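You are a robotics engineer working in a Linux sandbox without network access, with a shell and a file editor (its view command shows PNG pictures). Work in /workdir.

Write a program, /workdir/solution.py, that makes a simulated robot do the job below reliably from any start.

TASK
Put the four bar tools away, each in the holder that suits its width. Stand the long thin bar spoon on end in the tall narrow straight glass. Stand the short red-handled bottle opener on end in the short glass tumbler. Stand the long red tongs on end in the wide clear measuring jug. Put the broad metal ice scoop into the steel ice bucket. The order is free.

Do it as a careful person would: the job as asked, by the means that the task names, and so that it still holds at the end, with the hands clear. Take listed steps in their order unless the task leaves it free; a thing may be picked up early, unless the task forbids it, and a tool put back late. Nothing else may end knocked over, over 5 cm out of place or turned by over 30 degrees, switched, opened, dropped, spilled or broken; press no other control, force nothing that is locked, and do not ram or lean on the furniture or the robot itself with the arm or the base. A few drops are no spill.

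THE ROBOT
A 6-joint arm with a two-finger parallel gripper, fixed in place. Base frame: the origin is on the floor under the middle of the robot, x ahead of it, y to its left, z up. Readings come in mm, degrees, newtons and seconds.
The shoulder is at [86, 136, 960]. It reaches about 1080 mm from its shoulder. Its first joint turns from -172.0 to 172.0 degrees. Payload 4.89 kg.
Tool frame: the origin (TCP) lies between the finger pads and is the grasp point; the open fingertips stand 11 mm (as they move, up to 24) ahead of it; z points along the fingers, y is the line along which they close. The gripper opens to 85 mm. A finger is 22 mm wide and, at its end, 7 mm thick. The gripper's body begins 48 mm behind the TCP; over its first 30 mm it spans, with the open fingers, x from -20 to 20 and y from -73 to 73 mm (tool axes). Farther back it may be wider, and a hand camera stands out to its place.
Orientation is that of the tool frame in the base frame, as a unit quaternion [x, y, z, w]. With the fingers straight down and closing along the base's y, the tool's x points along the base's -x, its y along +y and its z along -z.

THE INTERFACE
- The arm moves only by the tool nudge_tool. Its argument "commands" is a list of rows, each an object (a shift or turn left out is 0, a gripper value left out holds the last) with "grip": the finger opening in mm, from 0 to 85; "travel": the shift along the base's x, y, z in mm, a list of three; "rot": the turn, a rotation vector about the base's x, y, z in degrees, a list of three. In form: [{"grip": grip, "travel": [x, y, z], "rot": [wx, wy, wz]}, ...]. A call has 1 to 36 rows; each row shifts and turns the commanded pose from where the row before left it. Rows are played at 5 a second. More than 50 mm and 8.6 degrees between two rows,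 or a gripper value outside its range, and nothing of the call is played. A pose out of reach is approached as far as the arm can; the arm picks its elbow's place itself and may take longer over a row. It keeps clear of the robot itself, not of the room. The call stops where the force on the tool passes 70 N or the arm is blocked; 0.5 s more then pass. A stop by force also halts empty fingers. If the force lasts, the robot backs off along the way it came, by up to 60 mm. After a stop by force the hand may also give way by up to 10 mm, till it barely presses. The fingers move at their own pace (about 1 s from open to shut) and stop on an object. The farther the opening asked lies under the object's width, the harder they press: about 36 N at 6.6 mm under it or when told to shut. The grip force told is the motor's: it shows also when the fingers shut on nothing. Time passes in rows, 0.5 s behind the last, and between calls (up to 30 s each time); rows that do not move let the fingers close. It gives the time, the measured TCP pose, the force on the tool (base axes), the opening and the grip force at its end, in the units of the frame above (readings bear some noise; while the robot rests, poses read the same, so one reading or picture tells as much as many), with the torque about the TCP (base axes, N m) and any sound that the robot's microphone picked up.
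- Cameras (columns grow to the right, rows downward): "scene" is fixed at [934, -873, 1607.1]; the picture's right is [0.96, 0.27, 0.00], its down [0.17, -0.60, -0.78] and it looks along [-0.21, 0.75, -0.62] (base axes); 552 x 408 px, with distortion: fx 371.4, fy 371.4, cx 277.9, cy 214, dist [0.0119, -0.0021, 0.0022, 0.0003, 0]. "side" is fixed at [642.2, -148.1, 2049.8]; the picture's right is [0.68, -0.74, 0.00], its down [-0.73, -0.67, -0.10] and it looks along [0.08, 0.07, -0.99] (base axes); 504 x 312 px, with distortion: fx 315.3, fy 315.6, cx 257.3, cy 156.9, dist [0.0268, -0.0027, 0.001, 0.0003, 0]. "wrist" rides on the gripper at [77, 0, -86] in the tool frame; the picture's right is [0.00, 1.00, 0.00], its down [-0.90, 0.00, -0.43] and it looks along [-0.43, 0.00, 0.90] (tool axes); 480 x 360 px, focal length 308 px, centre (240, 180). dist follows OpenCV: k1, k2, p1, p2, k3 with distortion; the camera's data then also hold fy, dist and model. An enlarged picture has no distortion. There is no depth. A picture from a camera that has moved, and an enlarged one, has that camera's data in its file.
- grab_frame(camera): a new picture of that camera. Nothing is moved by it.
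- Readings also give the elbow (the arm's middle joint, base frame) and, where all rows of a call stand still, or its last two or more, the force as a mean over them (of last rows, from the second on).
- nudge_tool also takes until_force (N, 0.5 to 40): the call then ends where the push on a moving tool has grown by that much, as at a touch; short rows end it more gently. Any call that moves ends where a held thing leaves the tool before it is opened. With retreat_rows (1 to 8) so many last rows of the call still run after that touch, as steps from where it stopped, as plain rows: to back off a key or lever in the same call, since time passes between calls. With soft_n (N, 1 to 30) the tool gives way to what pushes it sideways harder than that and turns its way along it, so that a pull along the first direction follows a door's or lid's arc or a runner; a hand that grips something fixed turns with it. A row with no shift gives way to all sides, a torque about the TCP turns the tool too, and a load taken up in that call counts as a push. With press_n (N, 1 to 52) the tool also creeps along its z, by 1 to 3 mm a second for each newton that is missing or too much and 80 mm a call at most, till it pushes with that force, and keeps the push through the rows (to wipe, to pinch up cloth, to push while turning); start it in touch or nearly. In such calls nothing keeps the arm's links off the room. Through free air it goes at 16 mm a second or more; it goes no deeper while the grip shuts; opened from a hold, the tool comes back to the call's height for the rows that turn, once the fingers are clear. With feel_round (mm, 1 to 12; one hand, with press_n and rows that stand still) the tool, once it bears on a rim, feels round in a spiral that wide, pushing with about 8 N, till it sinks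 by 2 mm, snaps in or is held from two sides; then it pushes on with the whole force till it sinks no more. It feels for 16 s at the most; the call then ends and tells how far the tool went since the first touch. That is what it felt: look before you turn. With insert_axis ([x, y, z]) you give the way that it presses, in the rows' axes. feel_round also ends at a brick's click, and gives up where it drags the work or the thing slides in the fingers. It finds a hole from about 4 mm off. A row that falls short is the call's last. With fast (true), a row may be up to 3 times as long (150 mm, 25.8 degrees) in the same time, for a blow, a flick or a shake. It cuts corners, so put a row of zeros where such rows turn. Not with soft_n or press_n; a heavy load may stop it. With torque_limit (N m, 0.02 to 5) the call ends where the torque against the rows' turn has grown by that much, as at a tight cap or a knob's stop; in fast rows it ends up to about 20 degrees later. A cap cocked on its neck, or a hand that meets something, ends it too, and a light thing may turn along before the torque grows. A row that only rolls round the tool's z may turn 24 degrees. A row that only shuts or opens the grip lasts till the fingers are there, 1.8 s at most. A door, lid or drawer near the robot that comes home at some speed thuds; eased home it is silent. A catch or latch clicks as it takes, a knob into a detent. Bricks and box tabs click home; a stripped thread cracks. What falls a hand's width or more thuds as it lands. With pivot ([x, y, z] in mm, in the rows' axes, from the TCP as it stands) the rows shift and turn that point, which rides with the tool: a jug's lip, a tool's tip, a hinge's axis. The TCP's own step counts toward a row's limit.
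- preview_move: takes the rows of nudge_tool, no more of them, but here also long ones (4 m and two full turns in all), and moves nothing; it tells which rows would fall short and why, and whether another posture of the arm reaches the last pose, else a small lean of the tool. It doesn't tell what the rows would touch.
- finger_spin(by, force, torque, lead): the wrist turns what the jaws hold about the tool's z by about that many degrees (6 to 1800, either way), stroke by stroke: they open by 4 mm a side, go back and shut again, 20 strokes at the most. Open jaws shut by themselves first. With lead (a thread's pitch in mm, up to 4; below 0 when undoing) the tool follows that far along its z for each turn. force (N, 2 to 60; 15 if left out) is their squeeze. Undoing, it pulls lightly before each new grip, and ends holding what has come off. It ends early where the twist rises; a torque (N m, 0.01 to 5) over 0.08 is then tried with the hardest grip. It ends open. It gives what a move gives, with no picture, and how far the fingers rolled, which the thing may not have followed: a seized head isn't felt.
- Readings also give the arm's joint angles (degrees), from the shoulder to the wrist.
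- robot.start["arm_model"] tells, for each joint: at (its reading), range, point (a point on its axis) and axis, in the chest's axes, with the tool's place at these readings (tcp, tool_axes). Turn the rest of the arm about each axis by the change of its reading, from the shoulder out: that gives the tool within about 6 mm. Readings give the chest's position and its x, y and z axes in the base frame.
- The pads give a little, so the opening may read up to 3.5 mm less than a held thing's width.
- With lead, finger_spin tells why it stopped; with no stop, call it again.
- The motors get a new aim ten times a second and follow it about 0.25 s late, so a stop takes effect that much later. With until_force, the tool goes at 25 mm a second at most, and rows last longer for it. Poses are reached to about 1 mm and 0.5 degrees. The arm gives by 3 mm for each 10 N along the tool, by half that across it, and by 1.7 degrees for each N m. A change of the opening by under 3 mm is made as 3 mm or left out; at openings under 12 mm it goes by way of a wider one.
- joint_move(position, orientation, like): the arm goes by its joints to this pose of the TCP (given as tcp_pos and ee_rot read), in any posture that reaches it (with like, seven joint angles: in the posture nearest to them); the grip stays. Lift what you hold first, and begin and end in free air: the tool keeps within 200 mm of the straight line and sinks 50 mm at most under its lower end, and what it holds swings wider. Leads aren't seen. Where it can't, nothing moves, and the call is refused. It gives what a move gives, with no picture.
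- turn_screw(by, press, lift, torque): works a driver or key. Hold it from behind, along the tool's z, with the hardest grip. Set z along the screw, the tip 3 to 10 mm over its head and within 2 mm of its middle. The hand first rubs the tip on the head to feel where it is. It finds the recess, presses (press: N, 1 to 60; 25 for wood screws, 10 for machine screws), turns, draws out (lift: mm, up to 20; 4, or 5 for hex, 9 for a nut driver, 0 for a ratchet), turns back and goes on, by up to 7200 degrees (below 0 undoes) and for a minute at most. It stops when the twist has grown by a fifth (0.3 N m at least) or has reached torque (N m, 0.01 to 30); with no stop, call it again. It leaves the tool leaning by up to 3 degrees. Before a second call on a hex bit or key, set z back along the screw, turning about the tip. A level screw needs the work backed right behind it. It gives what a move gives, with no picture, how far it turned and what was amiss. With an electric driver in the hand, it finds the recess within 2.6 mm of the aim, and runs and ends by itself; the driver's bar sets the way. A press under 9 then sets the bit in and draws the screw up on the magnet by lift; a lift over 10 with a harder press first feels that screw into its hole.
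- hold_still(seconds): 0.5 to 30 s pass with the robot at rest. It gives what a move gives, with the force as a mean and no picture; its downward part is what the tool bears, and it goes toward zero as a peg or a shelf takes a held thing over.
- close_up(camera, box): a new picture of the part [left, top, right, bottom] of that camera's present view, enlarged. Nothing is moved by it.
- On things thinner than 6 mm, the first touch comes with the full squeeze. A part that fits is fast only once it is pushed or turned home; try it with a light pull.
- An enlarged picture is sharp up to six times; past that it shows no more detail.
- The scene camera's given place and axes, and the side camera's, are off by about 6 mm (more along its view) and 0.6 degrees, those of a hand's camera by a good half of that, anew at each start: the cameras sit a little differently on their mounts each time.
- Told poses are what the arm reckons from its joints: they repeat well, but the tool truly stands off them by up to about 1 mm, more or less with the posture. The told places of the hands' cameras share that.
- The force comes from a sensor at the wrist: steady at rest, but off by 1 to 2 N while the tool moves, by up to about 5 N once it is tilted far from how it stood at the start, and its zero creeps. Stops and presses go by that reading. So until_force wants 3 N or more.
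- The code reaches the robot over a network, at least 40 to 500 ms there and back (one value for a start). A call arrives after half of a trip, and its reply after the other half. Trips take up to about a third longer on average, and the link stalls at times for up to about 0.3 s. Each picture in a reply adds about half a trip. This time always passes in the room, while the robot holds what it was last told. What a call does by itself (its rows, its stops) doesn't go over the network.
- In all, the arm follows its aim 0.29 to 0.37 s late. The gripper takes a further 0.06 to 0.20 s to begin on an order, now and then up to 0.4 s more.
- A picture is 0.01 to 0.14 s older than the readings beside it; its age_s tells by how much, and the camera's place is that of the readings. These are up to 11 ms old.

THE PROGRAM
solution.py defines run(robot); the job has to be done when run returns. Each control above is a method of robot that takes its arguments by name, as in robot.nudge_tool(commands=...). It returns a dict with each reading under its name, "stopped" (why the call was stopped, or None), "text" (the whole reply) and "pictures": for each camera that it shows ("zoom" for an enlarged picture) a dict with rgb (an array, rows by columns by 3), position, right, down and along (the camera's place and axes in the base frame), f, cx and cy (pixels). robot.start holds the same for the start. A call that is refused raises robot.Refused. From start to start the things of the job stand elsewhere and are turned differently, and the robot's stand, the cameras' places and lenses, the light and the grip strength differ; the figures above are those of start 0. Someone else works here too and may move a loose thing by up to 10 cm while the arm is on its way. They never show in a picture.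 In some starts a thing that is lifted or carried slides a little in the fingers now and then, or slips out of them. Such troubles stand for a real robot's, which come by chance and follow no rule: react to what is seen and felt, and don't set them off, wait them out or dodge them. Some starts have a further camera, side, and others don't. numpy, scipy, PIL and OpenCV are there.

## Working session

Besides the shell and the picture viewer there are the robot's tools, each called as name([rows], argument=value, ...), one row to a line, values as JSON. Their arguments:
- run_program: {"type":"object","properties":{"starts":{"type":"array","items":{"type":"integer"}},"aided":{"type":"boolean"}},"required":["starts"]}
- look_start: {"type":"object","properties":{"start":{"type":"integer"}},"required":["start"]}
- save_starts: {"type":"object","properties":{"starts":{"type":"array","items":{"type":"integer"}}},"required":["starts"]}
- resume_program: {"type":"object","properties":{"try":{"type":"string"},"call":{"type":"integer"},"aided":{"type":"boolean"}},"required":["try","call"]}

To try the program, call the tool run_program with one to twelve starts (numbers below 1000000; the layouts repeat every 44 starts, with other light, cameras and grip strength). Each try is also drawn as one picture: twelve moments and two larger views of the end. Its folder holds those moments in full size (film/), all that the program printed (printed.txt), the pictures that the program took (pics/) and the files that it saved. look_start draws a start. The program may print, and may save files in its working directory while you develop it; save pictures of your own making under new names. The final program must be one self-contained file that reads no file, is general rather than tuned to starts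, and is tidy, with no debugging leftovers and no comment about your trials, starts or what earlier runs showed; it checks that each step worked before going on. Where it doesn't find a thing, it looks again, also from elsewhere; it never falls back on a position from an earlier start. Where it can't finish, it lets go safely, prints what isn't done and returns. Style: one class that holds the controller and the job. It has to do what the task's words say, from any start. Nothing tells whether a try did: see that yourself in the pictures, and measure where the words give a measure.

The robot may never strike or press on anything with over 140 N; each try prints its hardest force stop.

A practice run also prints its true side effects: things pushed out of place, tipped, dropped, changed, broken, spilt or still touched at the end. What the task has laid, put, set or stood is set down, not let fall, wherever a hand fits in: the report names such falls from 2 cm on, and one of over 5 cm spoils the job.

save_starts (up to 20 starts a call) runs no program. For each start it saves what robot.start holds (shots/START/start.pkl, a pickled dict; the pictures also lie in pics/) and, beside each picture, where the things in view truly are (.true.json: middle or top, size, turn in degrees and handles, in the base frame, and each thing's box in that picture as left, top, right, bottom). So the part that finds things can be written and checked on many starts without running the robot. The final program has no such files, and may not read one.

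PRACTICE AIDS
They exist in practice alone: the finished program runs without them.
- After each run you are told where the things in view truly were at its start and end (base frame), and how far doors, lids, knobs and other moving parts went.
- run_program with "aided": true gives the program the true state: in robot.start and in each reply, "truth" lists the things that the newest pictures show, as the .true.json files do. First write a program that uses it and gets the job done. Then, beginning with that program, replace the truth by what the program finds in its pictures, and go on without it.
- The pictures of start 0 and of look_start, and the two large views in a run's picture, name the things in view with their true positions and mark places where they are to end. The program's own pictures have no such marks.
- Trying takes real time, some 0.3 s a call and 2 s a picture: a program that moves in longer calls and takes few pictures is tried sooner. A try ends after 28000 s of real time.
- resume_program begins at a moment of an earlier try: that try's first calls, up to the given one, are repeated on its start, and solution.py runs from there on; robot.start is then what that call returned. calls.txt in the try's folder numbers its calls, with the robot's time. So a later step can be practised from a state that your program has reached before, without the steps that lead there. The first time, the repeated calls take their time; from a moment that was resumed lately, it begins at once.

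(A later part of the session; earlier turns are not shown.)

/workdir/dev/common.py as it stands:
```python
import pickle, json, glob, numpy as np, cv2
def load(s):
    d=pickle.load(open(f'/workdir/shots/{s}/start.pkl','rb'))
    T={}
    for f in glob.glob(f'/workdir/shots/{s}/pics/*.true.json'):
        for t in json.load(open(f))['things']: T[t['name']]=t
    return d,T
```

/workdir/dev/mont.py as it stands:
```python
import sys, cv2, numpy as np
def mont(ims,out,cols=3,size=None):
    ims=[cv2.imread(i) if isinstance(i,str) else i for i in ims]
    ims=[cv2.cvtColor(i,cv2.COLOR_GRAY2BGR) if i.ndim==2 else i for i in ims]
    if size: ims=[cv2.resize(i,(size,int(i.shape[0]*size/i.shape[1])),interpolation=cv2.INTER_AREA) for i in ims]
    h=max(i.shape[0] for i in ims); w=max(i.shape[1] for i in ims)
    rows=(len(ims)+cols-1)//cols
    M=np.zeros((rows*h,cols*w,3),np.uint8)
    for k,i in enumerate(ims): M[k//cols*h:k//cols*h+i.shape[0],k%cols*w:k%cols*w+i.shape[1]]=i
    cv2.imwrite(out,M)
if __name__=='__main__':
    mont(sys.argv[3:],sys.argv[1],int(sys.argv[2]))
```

View /workdir/view/a.png

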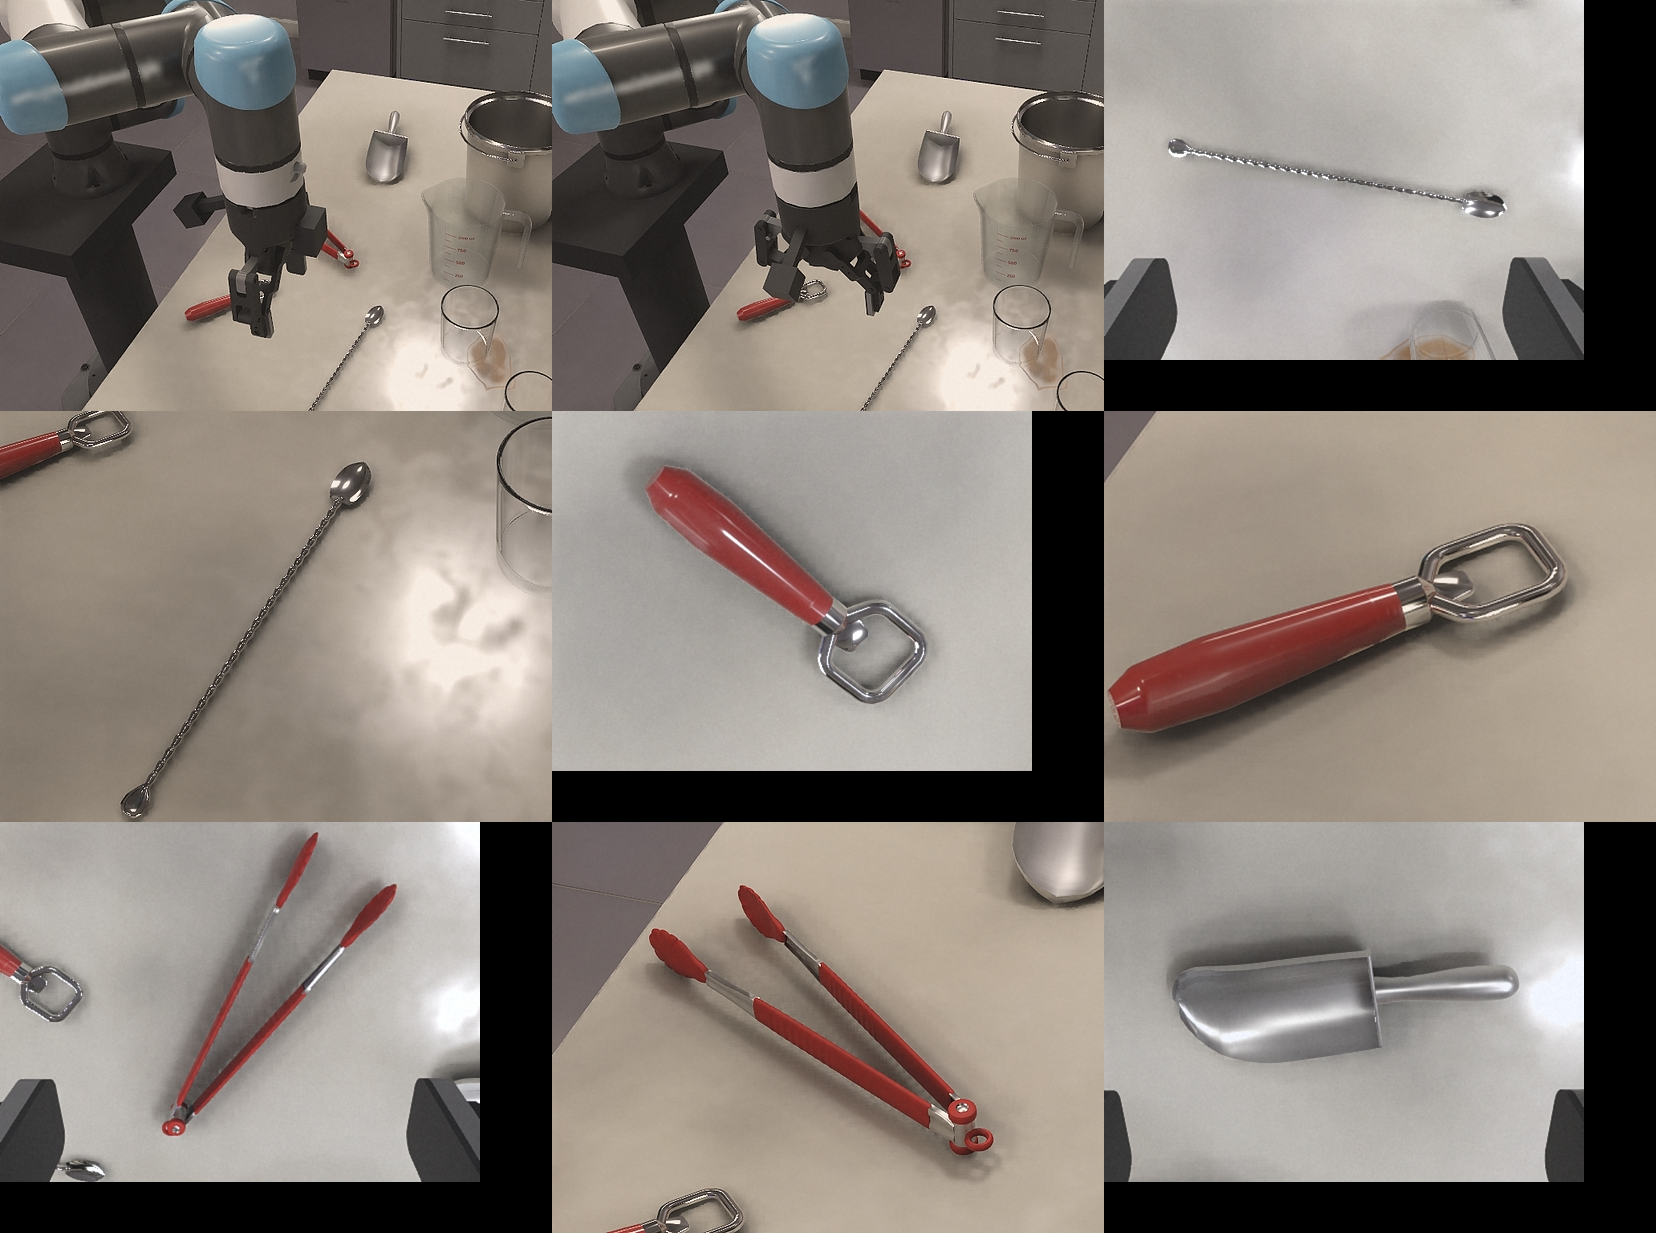

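View /workdir/view/b.png

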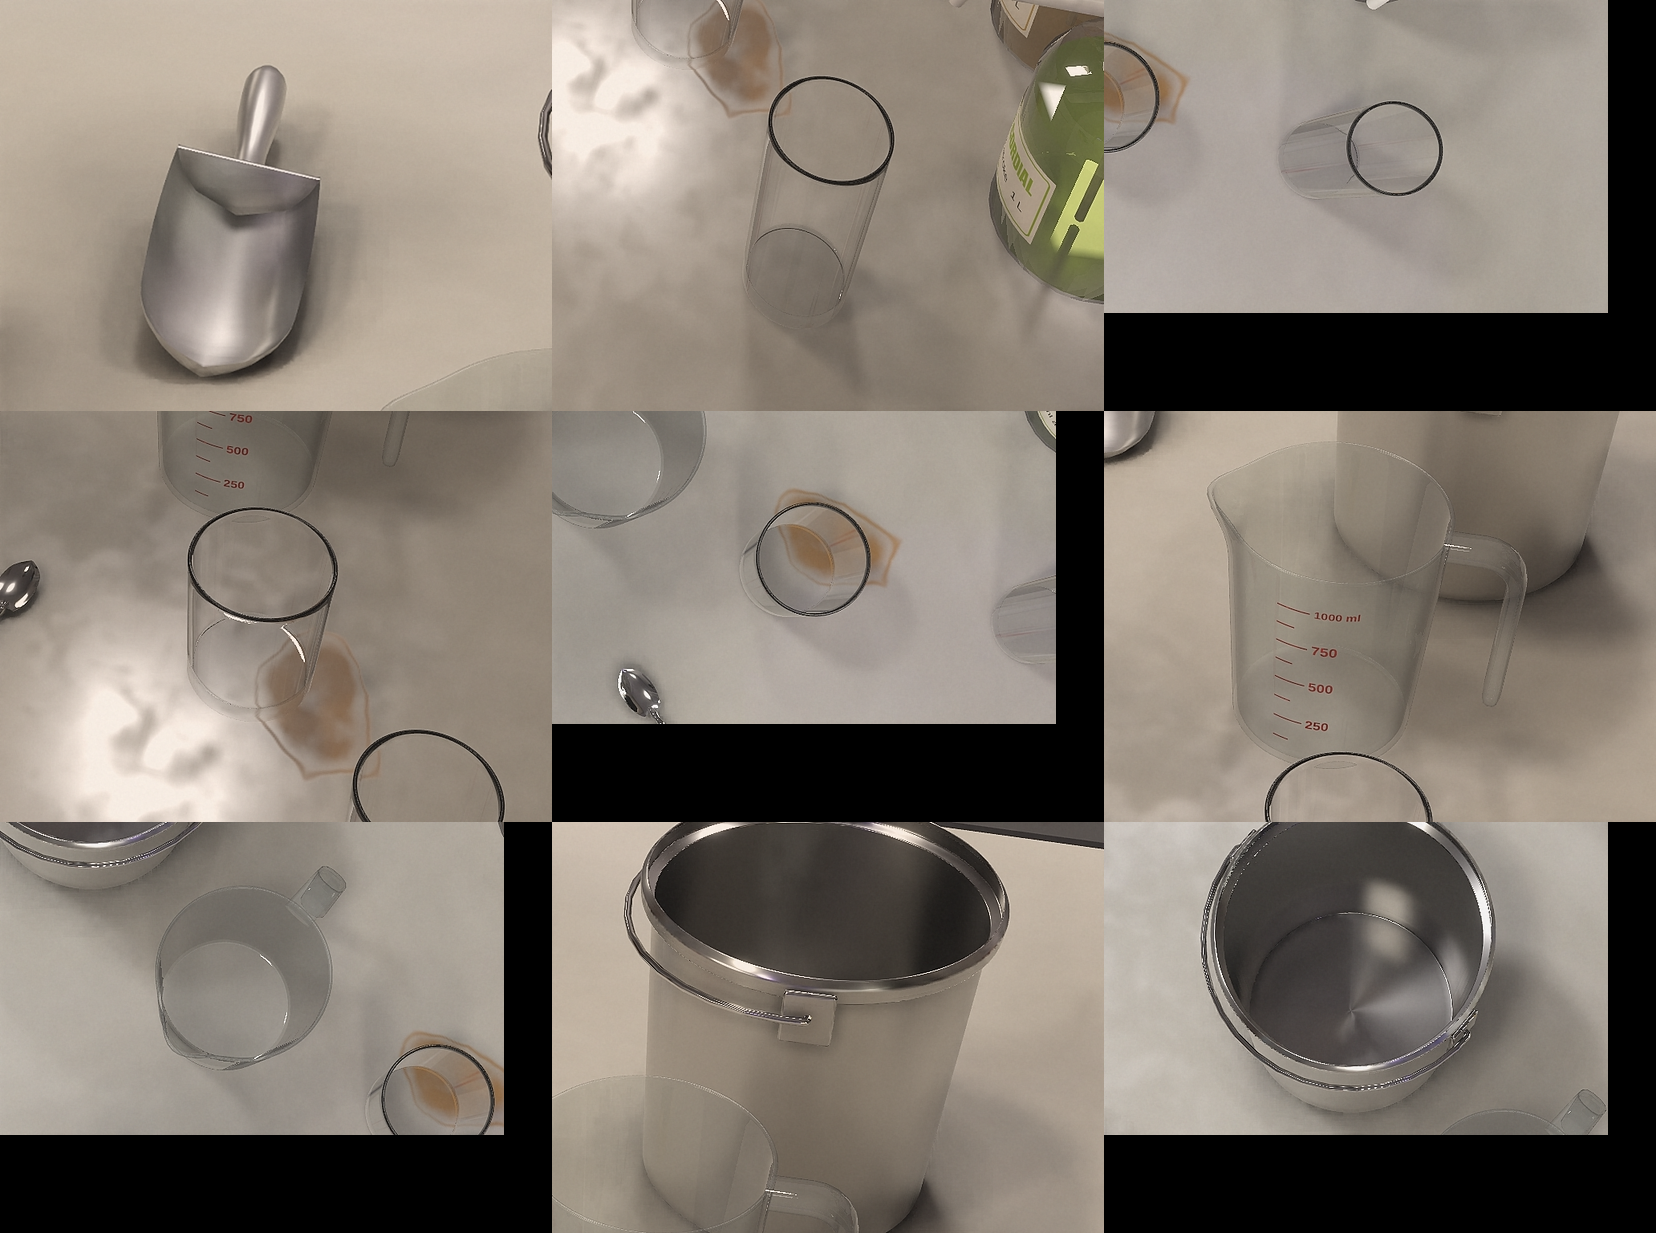

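```bash
cd /workdir; cat > solution.py <<'E'
import numpy as np, cv2, time, pickle
from scipy.spatial.transform import Rotation as Rot
def proj(c,P):
    v=np.asarray(P,float)-c['position']; z=v@c['along']
    return np.array([c['cx']+c['f']*(v@c['right'])/z, c['cy']+c['f']*(v@c['down'])/z]), z
def zoom(robot,cam,c,P,half):
    (u,v),z=proj(c,P); h=half*c['f']/z
    H,W=c['rgb'].shape[:2]
    box=[max(0,u-h),max(0,v-h*.75),min(W,u+h),min(H,v+h*.75)]
    return robot.close_up(camera=cam,box=[float(b) for b in box])['pictures']['zoom']
def unit(v): v=np.array(v,float); return v/np.linalg.norm(v)
def run(robot):
    s=robot.start
    T={t['name']:t for t in s['truth']}
    out={'T':T}
    sc=s['pictures']['side']
    P=np.array([700,-350,1150.])
    z=unit([1,-0.3,0]); C=P-70*z; y=unit(sc['position']-C); z=unit(z-y*(z@y)); x=np.cross(y,z)
    for nm,R in (('y',np.c_[x,y,z]),('x',np.c_[y,-x,z])):
        r=robot.joint_move(position=P.tolist(),orientation=Rot.from_matrix(R).as_quat().tolist())
        for g in (85,40,0):
            r=robot.nudge_tool(commands=[{'grip':g},{},{}])
            out[f'g{nm}{g}']=(zoom(robot,'side',sc,C,150),r['tcp_pos'],r['ee_rot'],r['grip_width'])
            if nm=='y': out[f'w{g}']=(robot.grab_frame(camera='wrist')['pictures']['wrist'],r['tcp_pos'],r['ee_rot'],r['grip_width'])
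        out[f'arm{nm}']=(zoom(robot,'side',sc,P-250*z,350),r['tcp_pos'],r['ee_rot'],r['joint angles'])
    r=robot.nudge_tool(commands=[{'grip':85},{},{}])
    # camera straight down over each thing
    R=Rot.from_euler('y',25.4,degrees=True)*Rot.from_quat([0,1,0,0])
    for n in T:
        if 'handle' in n: continue
        c=np.array(T[n]['centre']); top=T[n]['foot_top_z'][1]
        cam=np.array([c[0],c[1],1250.])
        Rr=R
        if c[0]>800: Rr=Rot.from_quat([0,1,0,0]); cam=cam+[-170,0,50]
        p=cam-Rr.apply([77,0,-86])
        try: r=robot.joint_move(position=p.tolist(),orientation=Rr.as_quat().tolist())
        except robot.Refused as e: print(n,e); continue
        w=robot.grab_frame(camera='wrist')['pictures']['wrist']
        out[n]=(w,zoom(robot,'wrist',w,c,T[n]['size'][0]*.6 if c[0]<800 else 150))
    pickle.dump(out,open('meas.pkl','wb'))
E
```

```text
(no output)
```

run_program(starts=[0], aided=true)

```text
start 0: the program ran to its end; ended at 37 s after 38 calls; force stops 0; side effects: none; picture: runs/005_start0/film.png
truly, at the start (base frame, mm): bar spoon middle [718.0, -370.0, 854.0], turned 78.0 degrees; tall glass middle [980.0, -430.0, 925.0], turned -20.0 degrees; bottle opener middle [520.0, -283.0, 862.0], turned 47.0 degrees; tumbler middle [886.0, -269.0, 896.0], turned 133.0 degrees; tongs middle [555.0, -99.0, 865.0], turned 149.0 degrees; measuring jug middle [865.0, -110.0, 922.0], turned 0.0 degrees; ice scoop middle [648.0, 184.0, 871.0], turned 98.0 degrees; ice bucket middle [905.0, 80.0, 945.0], turned -87.0 degrees
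truly, at the end (base frame, mm): bar spoon middle [718.0, -370.0, 854.0], turned 78.0 degrees; tall glass middle [980.0, -430.0, 925.0], turned -20.0 degrees; bottle opener middle [520.0, -283.0, 862.0], turned 47.0 degrees; tumbler middle [886.0, -269.0, 896.0], turned 133.0 degrees; tongs middle [555.0, -99.0, 865.0], turned 149.0 degrees; measuring jug middle [865.0, -110.0, 922.0], turned 0.0 degrees; ice scoop middle [648.0, 184.0, 871.0], turned 98.0 degrees; ice bucket middle [905.0, 80.0, 945.0], turned -87.0 degrees; ice bucket handle middle [841.0, 78.0, 1017.0], turned to 93.0 degrees (shut 93.0, open -93.0); gantry curacao push bar middle [1124.0, 30.0, 1019.0], slid to -0.0 (shut 0.0, open 12.0); gantry whisky push bar middle [1123.0, 185.0, 1019.0], slid to -0.0 (shut 0.0, open 12.0)
truly, parts that move: lime cordial pump slides from 0 (shut) to 18 (open) mm: -0 at the start, -0 to -0 on the way, -0 at the end; ice bucket handle turns from 93 (shut) to -93 (open) degrees: 93 at the start, 93 to 93 on the way, 93 at the end; sugar syrup pump slides from 0 (shut) to 18 (open) mm: -0 at the start, -0 to -0 on the way, -0 at the end; gantry curacao push bar slides from 0 (shut) to 12 (open) mm: -0 at the start, -0 to -0 on the way, -0 at the end; gantry whisky push bar slides from 0 (shut) to 12 (open) mm: -0 at the start, -0 to -0 on the way, -0 at the end
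bar spoon it found no way there; nothing moved
tall glass it found no way there; nothing moved
tumbler it found no way there; nothing moved
```

```bash
cd /workdir; cat >> dev/common.py <<'E'
from scipy.spatial.transform import Rotation as Rot
import sys; sys.path.insert(0,'/workdir/dev')
from mont import mont
def proj(c,P):
    v=np.asarray(P,float)-np.asarray(c['position']); z=v@np.asarray(c['along'])
    x=(v@np.asarray(c['right']))/z; y=(v@np.asarray(c['down']))/z
    if 'dist' in c:
        k1,k2,p1,p2,k3=c['dist']; r2=x*x+y*y; g=1+k1*r2+k2*r2*r2
        x,y=x*g+2*p1*x*y+p2*(r2+2*x*x), y*g+p1*(r2+2*y*y)+2*p2*x*y
    return np.stack([c['cx']+c['f']*x, c['cy']+c.get('fy',c['f'])*y],-1)
def plane(c,o,a,b,ra,rb,s,grid=None):
    A,B=np.meshgrid(np.arange(ra[0],ra[1],1/s),np.arange(rb[0],rb[1],1/s))
    uv=proj(c,np.asarray(o)+A[...,None]*np.asarray(a)+B[...,None]*np.asarray(b)).astype(np.float32)
    im=cv2.remap(np.ascontiguousarray(c['rgb'][...,::-1]),uv[...,0]-.5,uv[...,1]-.5,cv2.INTER_CUBIC)
    if grid:
        ov=im.copy()
        for x in range(int(np.ceil(ra[0]/grid))*grid,ra[1],grid):
            u=int((x-ra[0])*s); cv2.line(ov,(u,0),(u,im.shape[0]),(0,255,255) if x else (0,0,255),1)
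        for x in range(int(np.ceil(rb[0]/grid))*grid,rb[1],grid):
            u=int((x-rb[0])*s); cv2.line(ov,(0,u),(im.shape[1],u),(0,255,255) if x else (0,0,255),1)
        im=cv2.addWeighted(im,.75,ov,.25,0)
        for x in range(int(np.ceil(ra[0]/grid))*grid,ra[1],grid): cv2.putText(im,str(x),(int((x-ra[0])*s)-8,10),0,.33,(0,255,0),1)
        for x in range(int(np.ceil(rb[0]/grid))*grid,rb[1],grid): cv2.putText(im,str(x),(0,int((x-rb[0])*s)+3),0,.33,(0,255,0),1)
    return im
E
cd dev; python3 -c "
from common import *
o=pickle.load(open('../runs/005_start0/meas.pkl','rb'))
ims=[]
for k in ['gy85','gy0','gx85','gx40','gx0']:
    c,p,q,g=o[k]; R=Rot.from_quat(q).as_matrix()
    im=plane(c,p,R[:,2],R[:,0 if k[1]=='y' else 1],(-210,50),(-115,115),2.1,20); ims.append((255*(im/255.)**.6).astype(np.uint8))
c,p,q,g=o['army']; R=Rot.from_quat(q).as_matrix(); ims.append(plane(c,p,R[:,2],R[:,0],(-480,50),(-230,230),1,50))
mont(ims,'../view/a.png',3)
"
```

```text
(no output)
```

View /workdir/view/a.png

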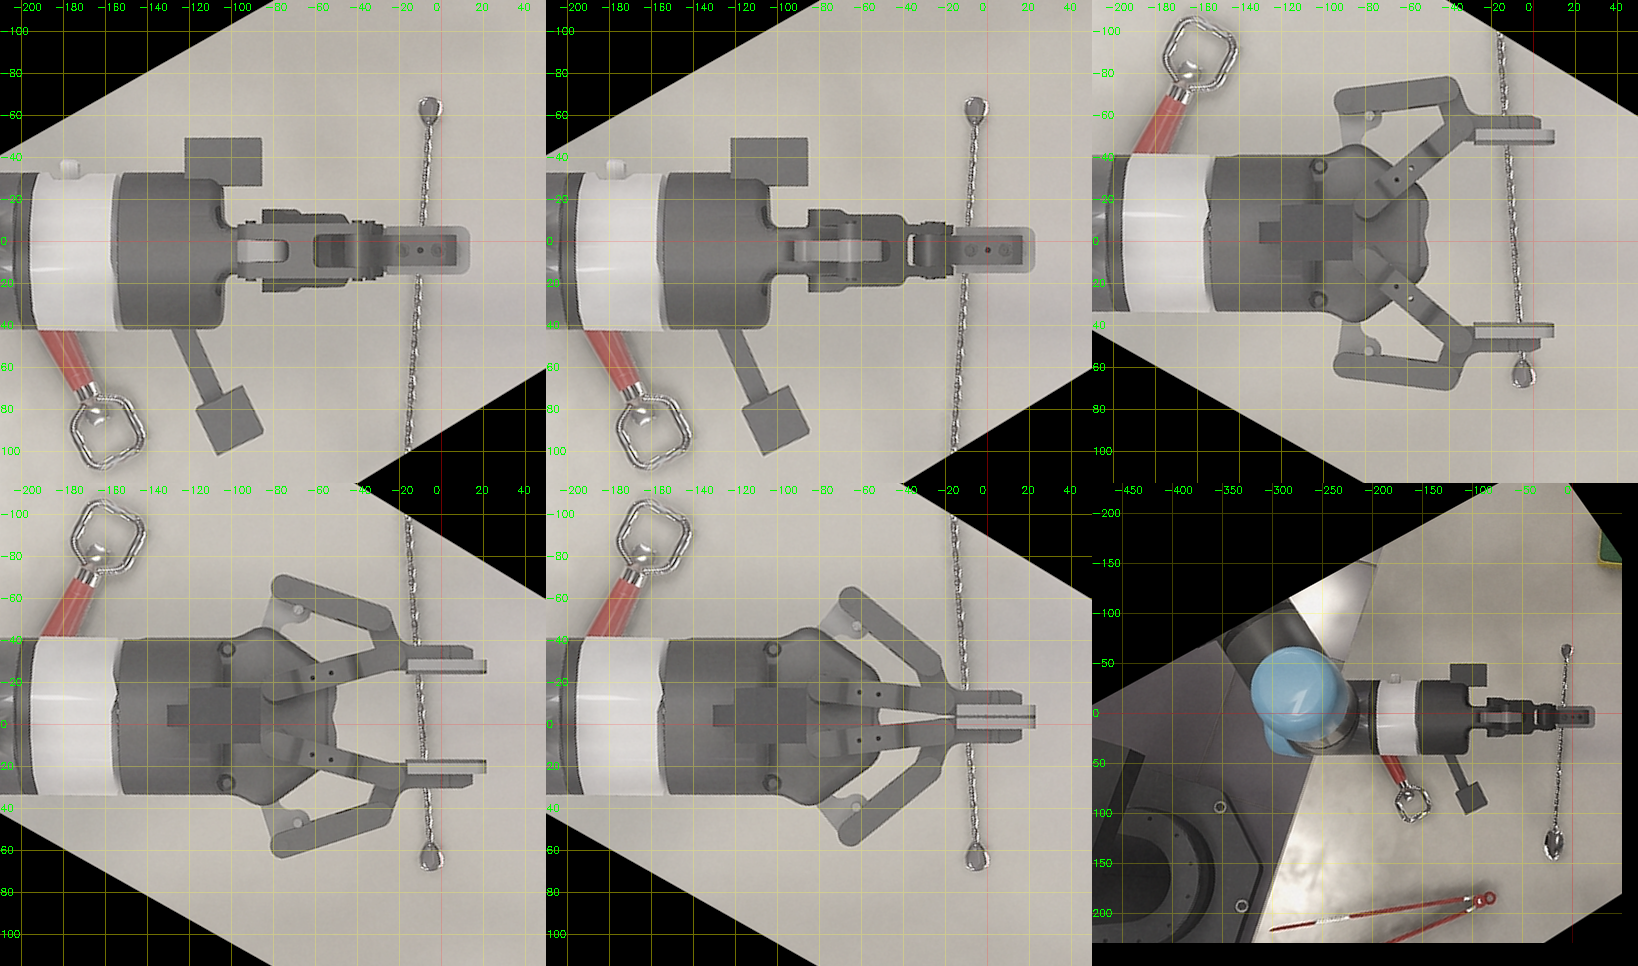

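```bash
cd /workdir/dev; python3 -c "
from common import *
o=pickle.load(open('../runs/005_start0/meas.pkl','rb')); T=o['T']
def pic(f):
    c=json.load(open(f+'.json')); c['rgb']=cv2.imread(f+'.png')[...,::-1]; return c
o['bar spoon']=(None,pic('../runs/004_start0/pics/009_zoom'))
ims=[]
for n,z,s in [('bottle opener',861,5),('tongs',865,2.6),('ice scoop',875,3.3),('bar spoon',853,2.6)]:
    c=o[n][1]; t=T[n]; a=np.radians(t['yaw']); d=np.array([np.cos(a),np.sin(a),0]); e=np.array([d[1],-d[0],0])
    L=int(410/s); W=int(190/s)
    ims.append(plane(c,t['centre'][:2]+[z],d,e,(-L,L),(-W,W) if n!='tongs' else (-W-30,W-20),s,20))
mont(ims,'../view/a.png',2)
mont([o[k][0]['rgb'][...,::-1] for k in ['w85','w40','w0']]+[o[k][i]['rgb'][...,::-1] for k,i in [('measuring jug',0),('measuring jug',1),('ice bucket',0)]],'../view/b.png',3)
"
```

```text
(no output)
```

View /workdir/view/a.png

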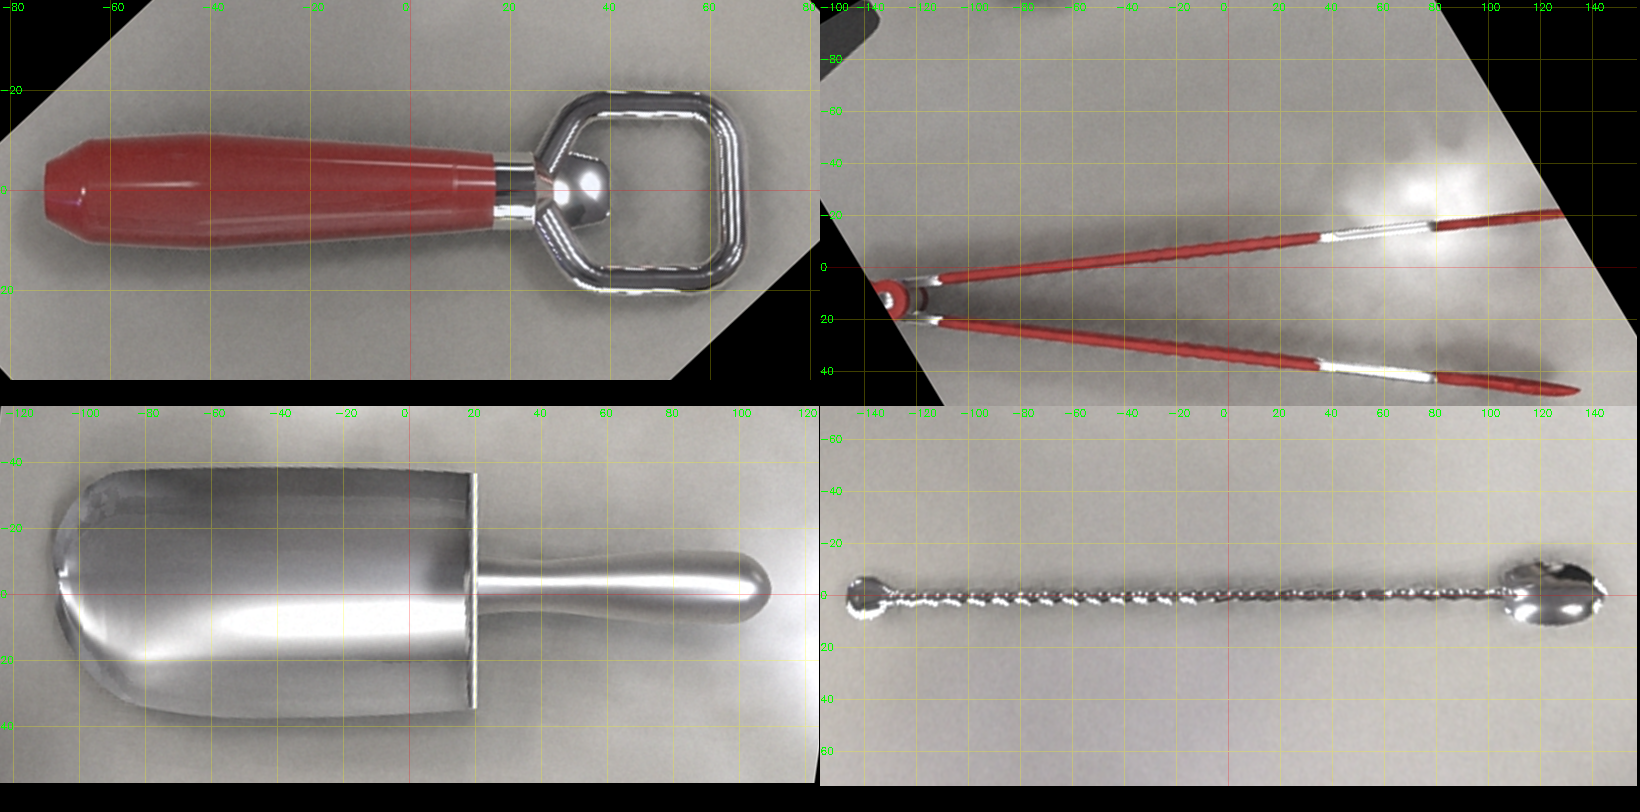

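View /workdir/view/b.png

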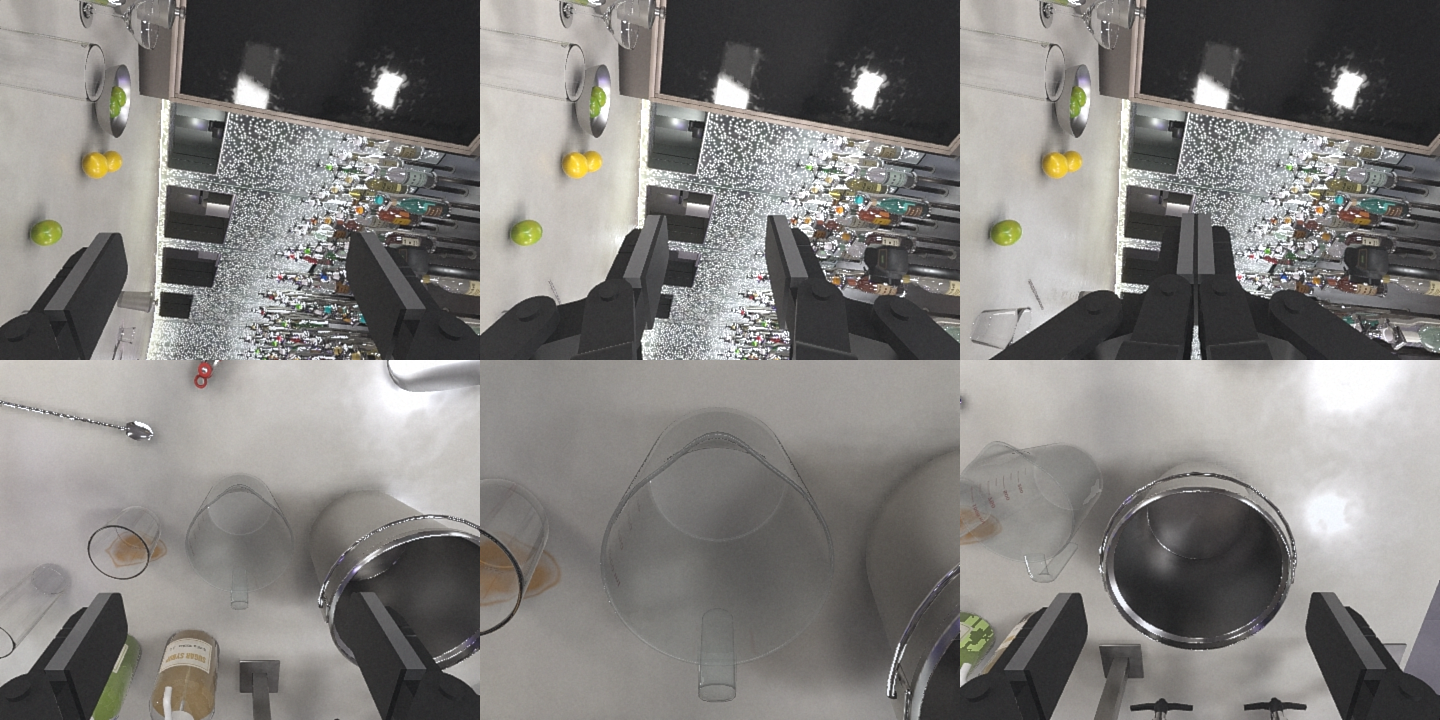

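```bash
cd /workdir/dev; cat > room.py <<'E'
from common import *
# register every layout to start 0 using the counter plane seen from the overhead camera
def ortho(c): return plane(c,[0,0,850],[1,0,0],[0,1,0],(200,1500),(-1300,800),0.4)
def feat(im):
    f=im.astype(np.float32); v=f.mean(2)+1; valid=(v>3).astype(np.float32)
    valid=cv2.erode(valid,np.ones((9,9)))
    l=np.log(v+5); l=cv2.GaussianBlur(l,(0,0),2)
    g=np.hypot(cv2.Sobel(l,5,1,0),cv2.Sobel(l,5,0,1)); g=np.minimum(g,.5)
    ch=(f.max(2)-f.min(2))/v; ch=np.minimum(cv2.GaussianBlur(ch,(0,0),2),.6)
    o=(g+ch*.5); o=o-cv2.GaussianBlur(o*valid,(0,0),15)/(cv2.GaussianBlur(valid,(0,0),15)+1e-3)
    return o*valid
def reg(F,ref):
    best=(-1e9,)
    for a in np.arange(-30,30,1.):
        M=cv2.getRotationMatrix2D((260,420),a,1); G=cv2.warpAffine(F,M,F.shape[::-1])
        s=cv2.matchTemplate(cv2.copyMakeBorder(ref,180,180,120,120,0),G,cv2.TM_CCORR)
        _,m,_,l=cv2.minMaxLoc(s)
        if m>best[0]: M=M.copy(); M[:,2]+=[l[0]-120,l[1]-180]; best=(m,M)
    return best[1]
ims=[ortho(load(s)[0]['pictures']['side']) for s in range(44)]; Fs=[feat(i) for i in ims]
ref=Fs[0]
for it in range(2):
    Ms=[reg(F,ref) for F in Fs]
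    ref=np.mean([cv2.warpAffine(F,M,F.shape[::-1]) for F,M in zip(Fs,Ms)],0).astype(np.float32)
W=np.array([cv2.warpAffine(i,M,i.shape[1::-1]) for i,M in zip(ims,Ms)]).astype(np.float32); W[W.sum(-1)<10]=np.nan
med=np.nan_to_num(np.nanmedian(W,0)).astype(np.uint8); med=cv2.resize(med,None,fx=1.5,fy=1.5)
S=np.array([[.4,0,-80],[0,.4,520],[0,0,1]]); A=[np.linalg.inv(S)@np.vstack([M,[0,0,1]])@S for M in Ms]
pickle.dump(A,open('room.pkl','wb'))
col={'tall glass':(255,0,0),'tumbler':(0,200,0),'measuring jug':(0,200,255),'ice bucket':(255,0,255)}
px=lambda p:tuple(int(v) for v in (S@p)[:2]*1.5)
for s in range(44):
    T=load(s)[1]
    for n,t in T.items():
        p=A[s]@np.r_[t['centre'][:2],1]
        cv2.circle(med,px(p),4 if n in col else 2,col.get(n,(0,0,255)),-1)
for x in range(300,1500,100): cv2.putText(med,str(x),(px([x,0,1])[0]-12,12),0,.4,(0,255,255)); cv2.line(med,px([x,-1300,1]),px([x,-1260,1]),(0,255,255))
for y in range(-1200,800,100): cv2.putText(med,str(y),(0,px([0,y,1])[1]+4),0,.4,(0,255,255))
cv2.imwrite('../view/a.png',med)
print([(round(np.degrees(np.arctan2(a[1,0],a[0,0]))),int(a[0,2]),int(a[1,2])) for a in A])
E
python3 room.py 2>&1 | tail -3
```

```text
[(0, 0, 0), (0, 0, 7), (0, 55, -2), (0, 55, -5), (1, 45, -2), (0, 5, 45), (0, 97, 402), (0, 2, 52), (0, -52, 7), (0, -2, 15), (0, -42, -45), (0, -2, -50), (0, -42, 7), (0, 45, 57), (0, -62, 5), (-1, 6, 14), (0, -5, 42), (0, 45, 7), (0, 50, -5), (0, 7, 52), (0, 0, -40), (0, 5, -5), (0, -2, 0), (0, 10, 5), (0, -47, -45), (0, 60, -42), (0, 0, -37), (0, -10, -5), (0, -47, 47), (0, 7, 60), (0, 100, 200), (0, 100, -95), (0, -50, 2), (1, 45, -59), (0, 47, -30), (1, 53, -9), (0, -5, 55), (0, -2, -35), (0, 0, -45), (0, -45, -10), (0, 42, -45), (0, 2, 10), (0, -45, 55), (0, 50, 0)]
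```

View /workdir/view/a.png

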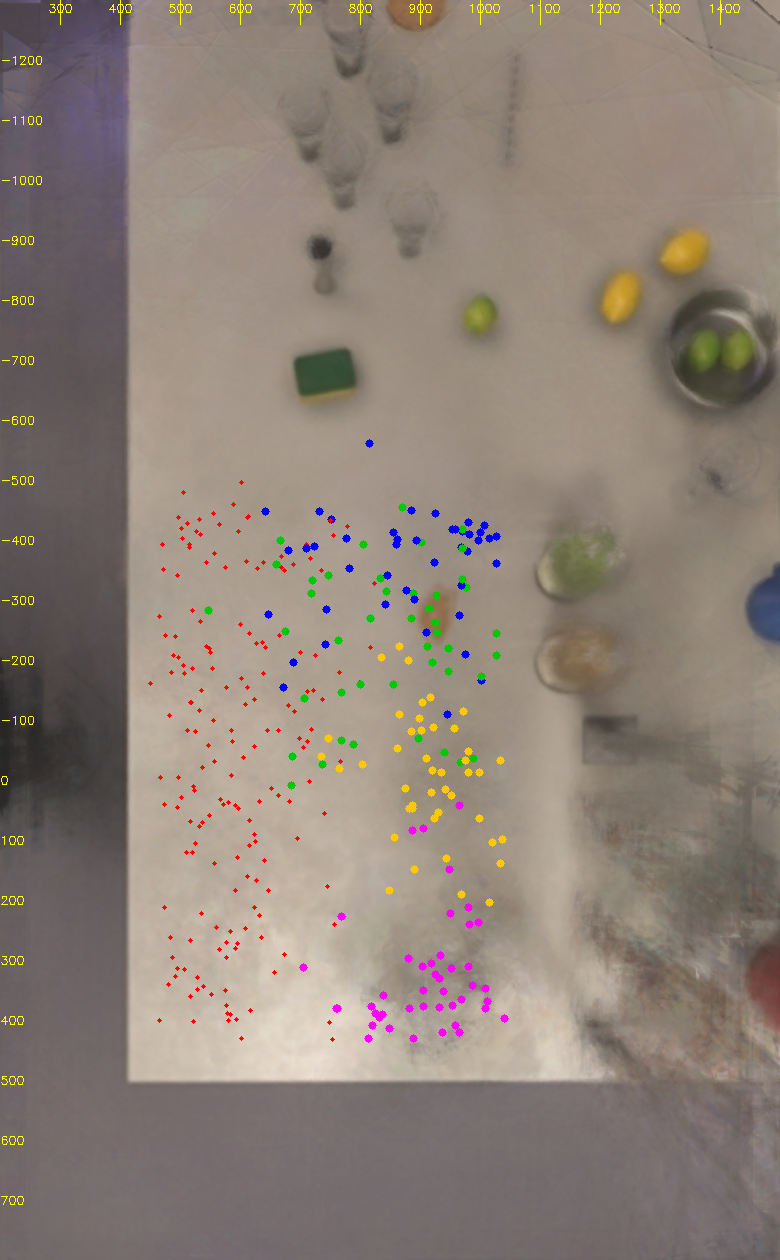

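```bash
cd /workdir/dev; cat > t.py <<'E'
from common import *
A=pickle.load(open('room.pkl','rb'))
def stack(o,a,b,ra,rb,s,sel):
    ims=[]
    for k in sel:
        d,T=load(k); c=d['pictures']['scene']
        oo=np.array(o,float); oo[:2]-=A[k%44][:2,2]
        ims.append(plane(c,oo,a,b,ra,rb,s).astype(np.float32))
    W=np.array(ims); W[W.sum(-1)<10]=np.nan
    im=np.nan_to_num(np.nanmedian(W,0)).astype(np.uint8)
    for x in range(ra[0],ra[1],50): u=int((x-ra[0])*s); cv2.line(im,(u,0),(u,999),(0,255,255),1); cv2.putText(im,str(x),(u,10),0,.35,(0,255,0))
    for x in range(rb[0],rb[1],50): u=int((x-rb[0])*s); cv2.line(im,(0,u),(999,u),(0,255,255),1); cv2.putText(im,str(-x),(0,u),0,.35,(0,255,0))
    return im
sel=[k for k in range(60) if load(k)[0]['pictures']['scene']['position'][1]<-500]
mont([stack([0,y,0],[1,0,0],[0,0,-1],(950,1300),(-1500,-850),1.1,sel) for y in (-345,-195,30)],'../view/a.png',3)
E
python3 t.py 2>/dev/null
```

```text
(no output)
```

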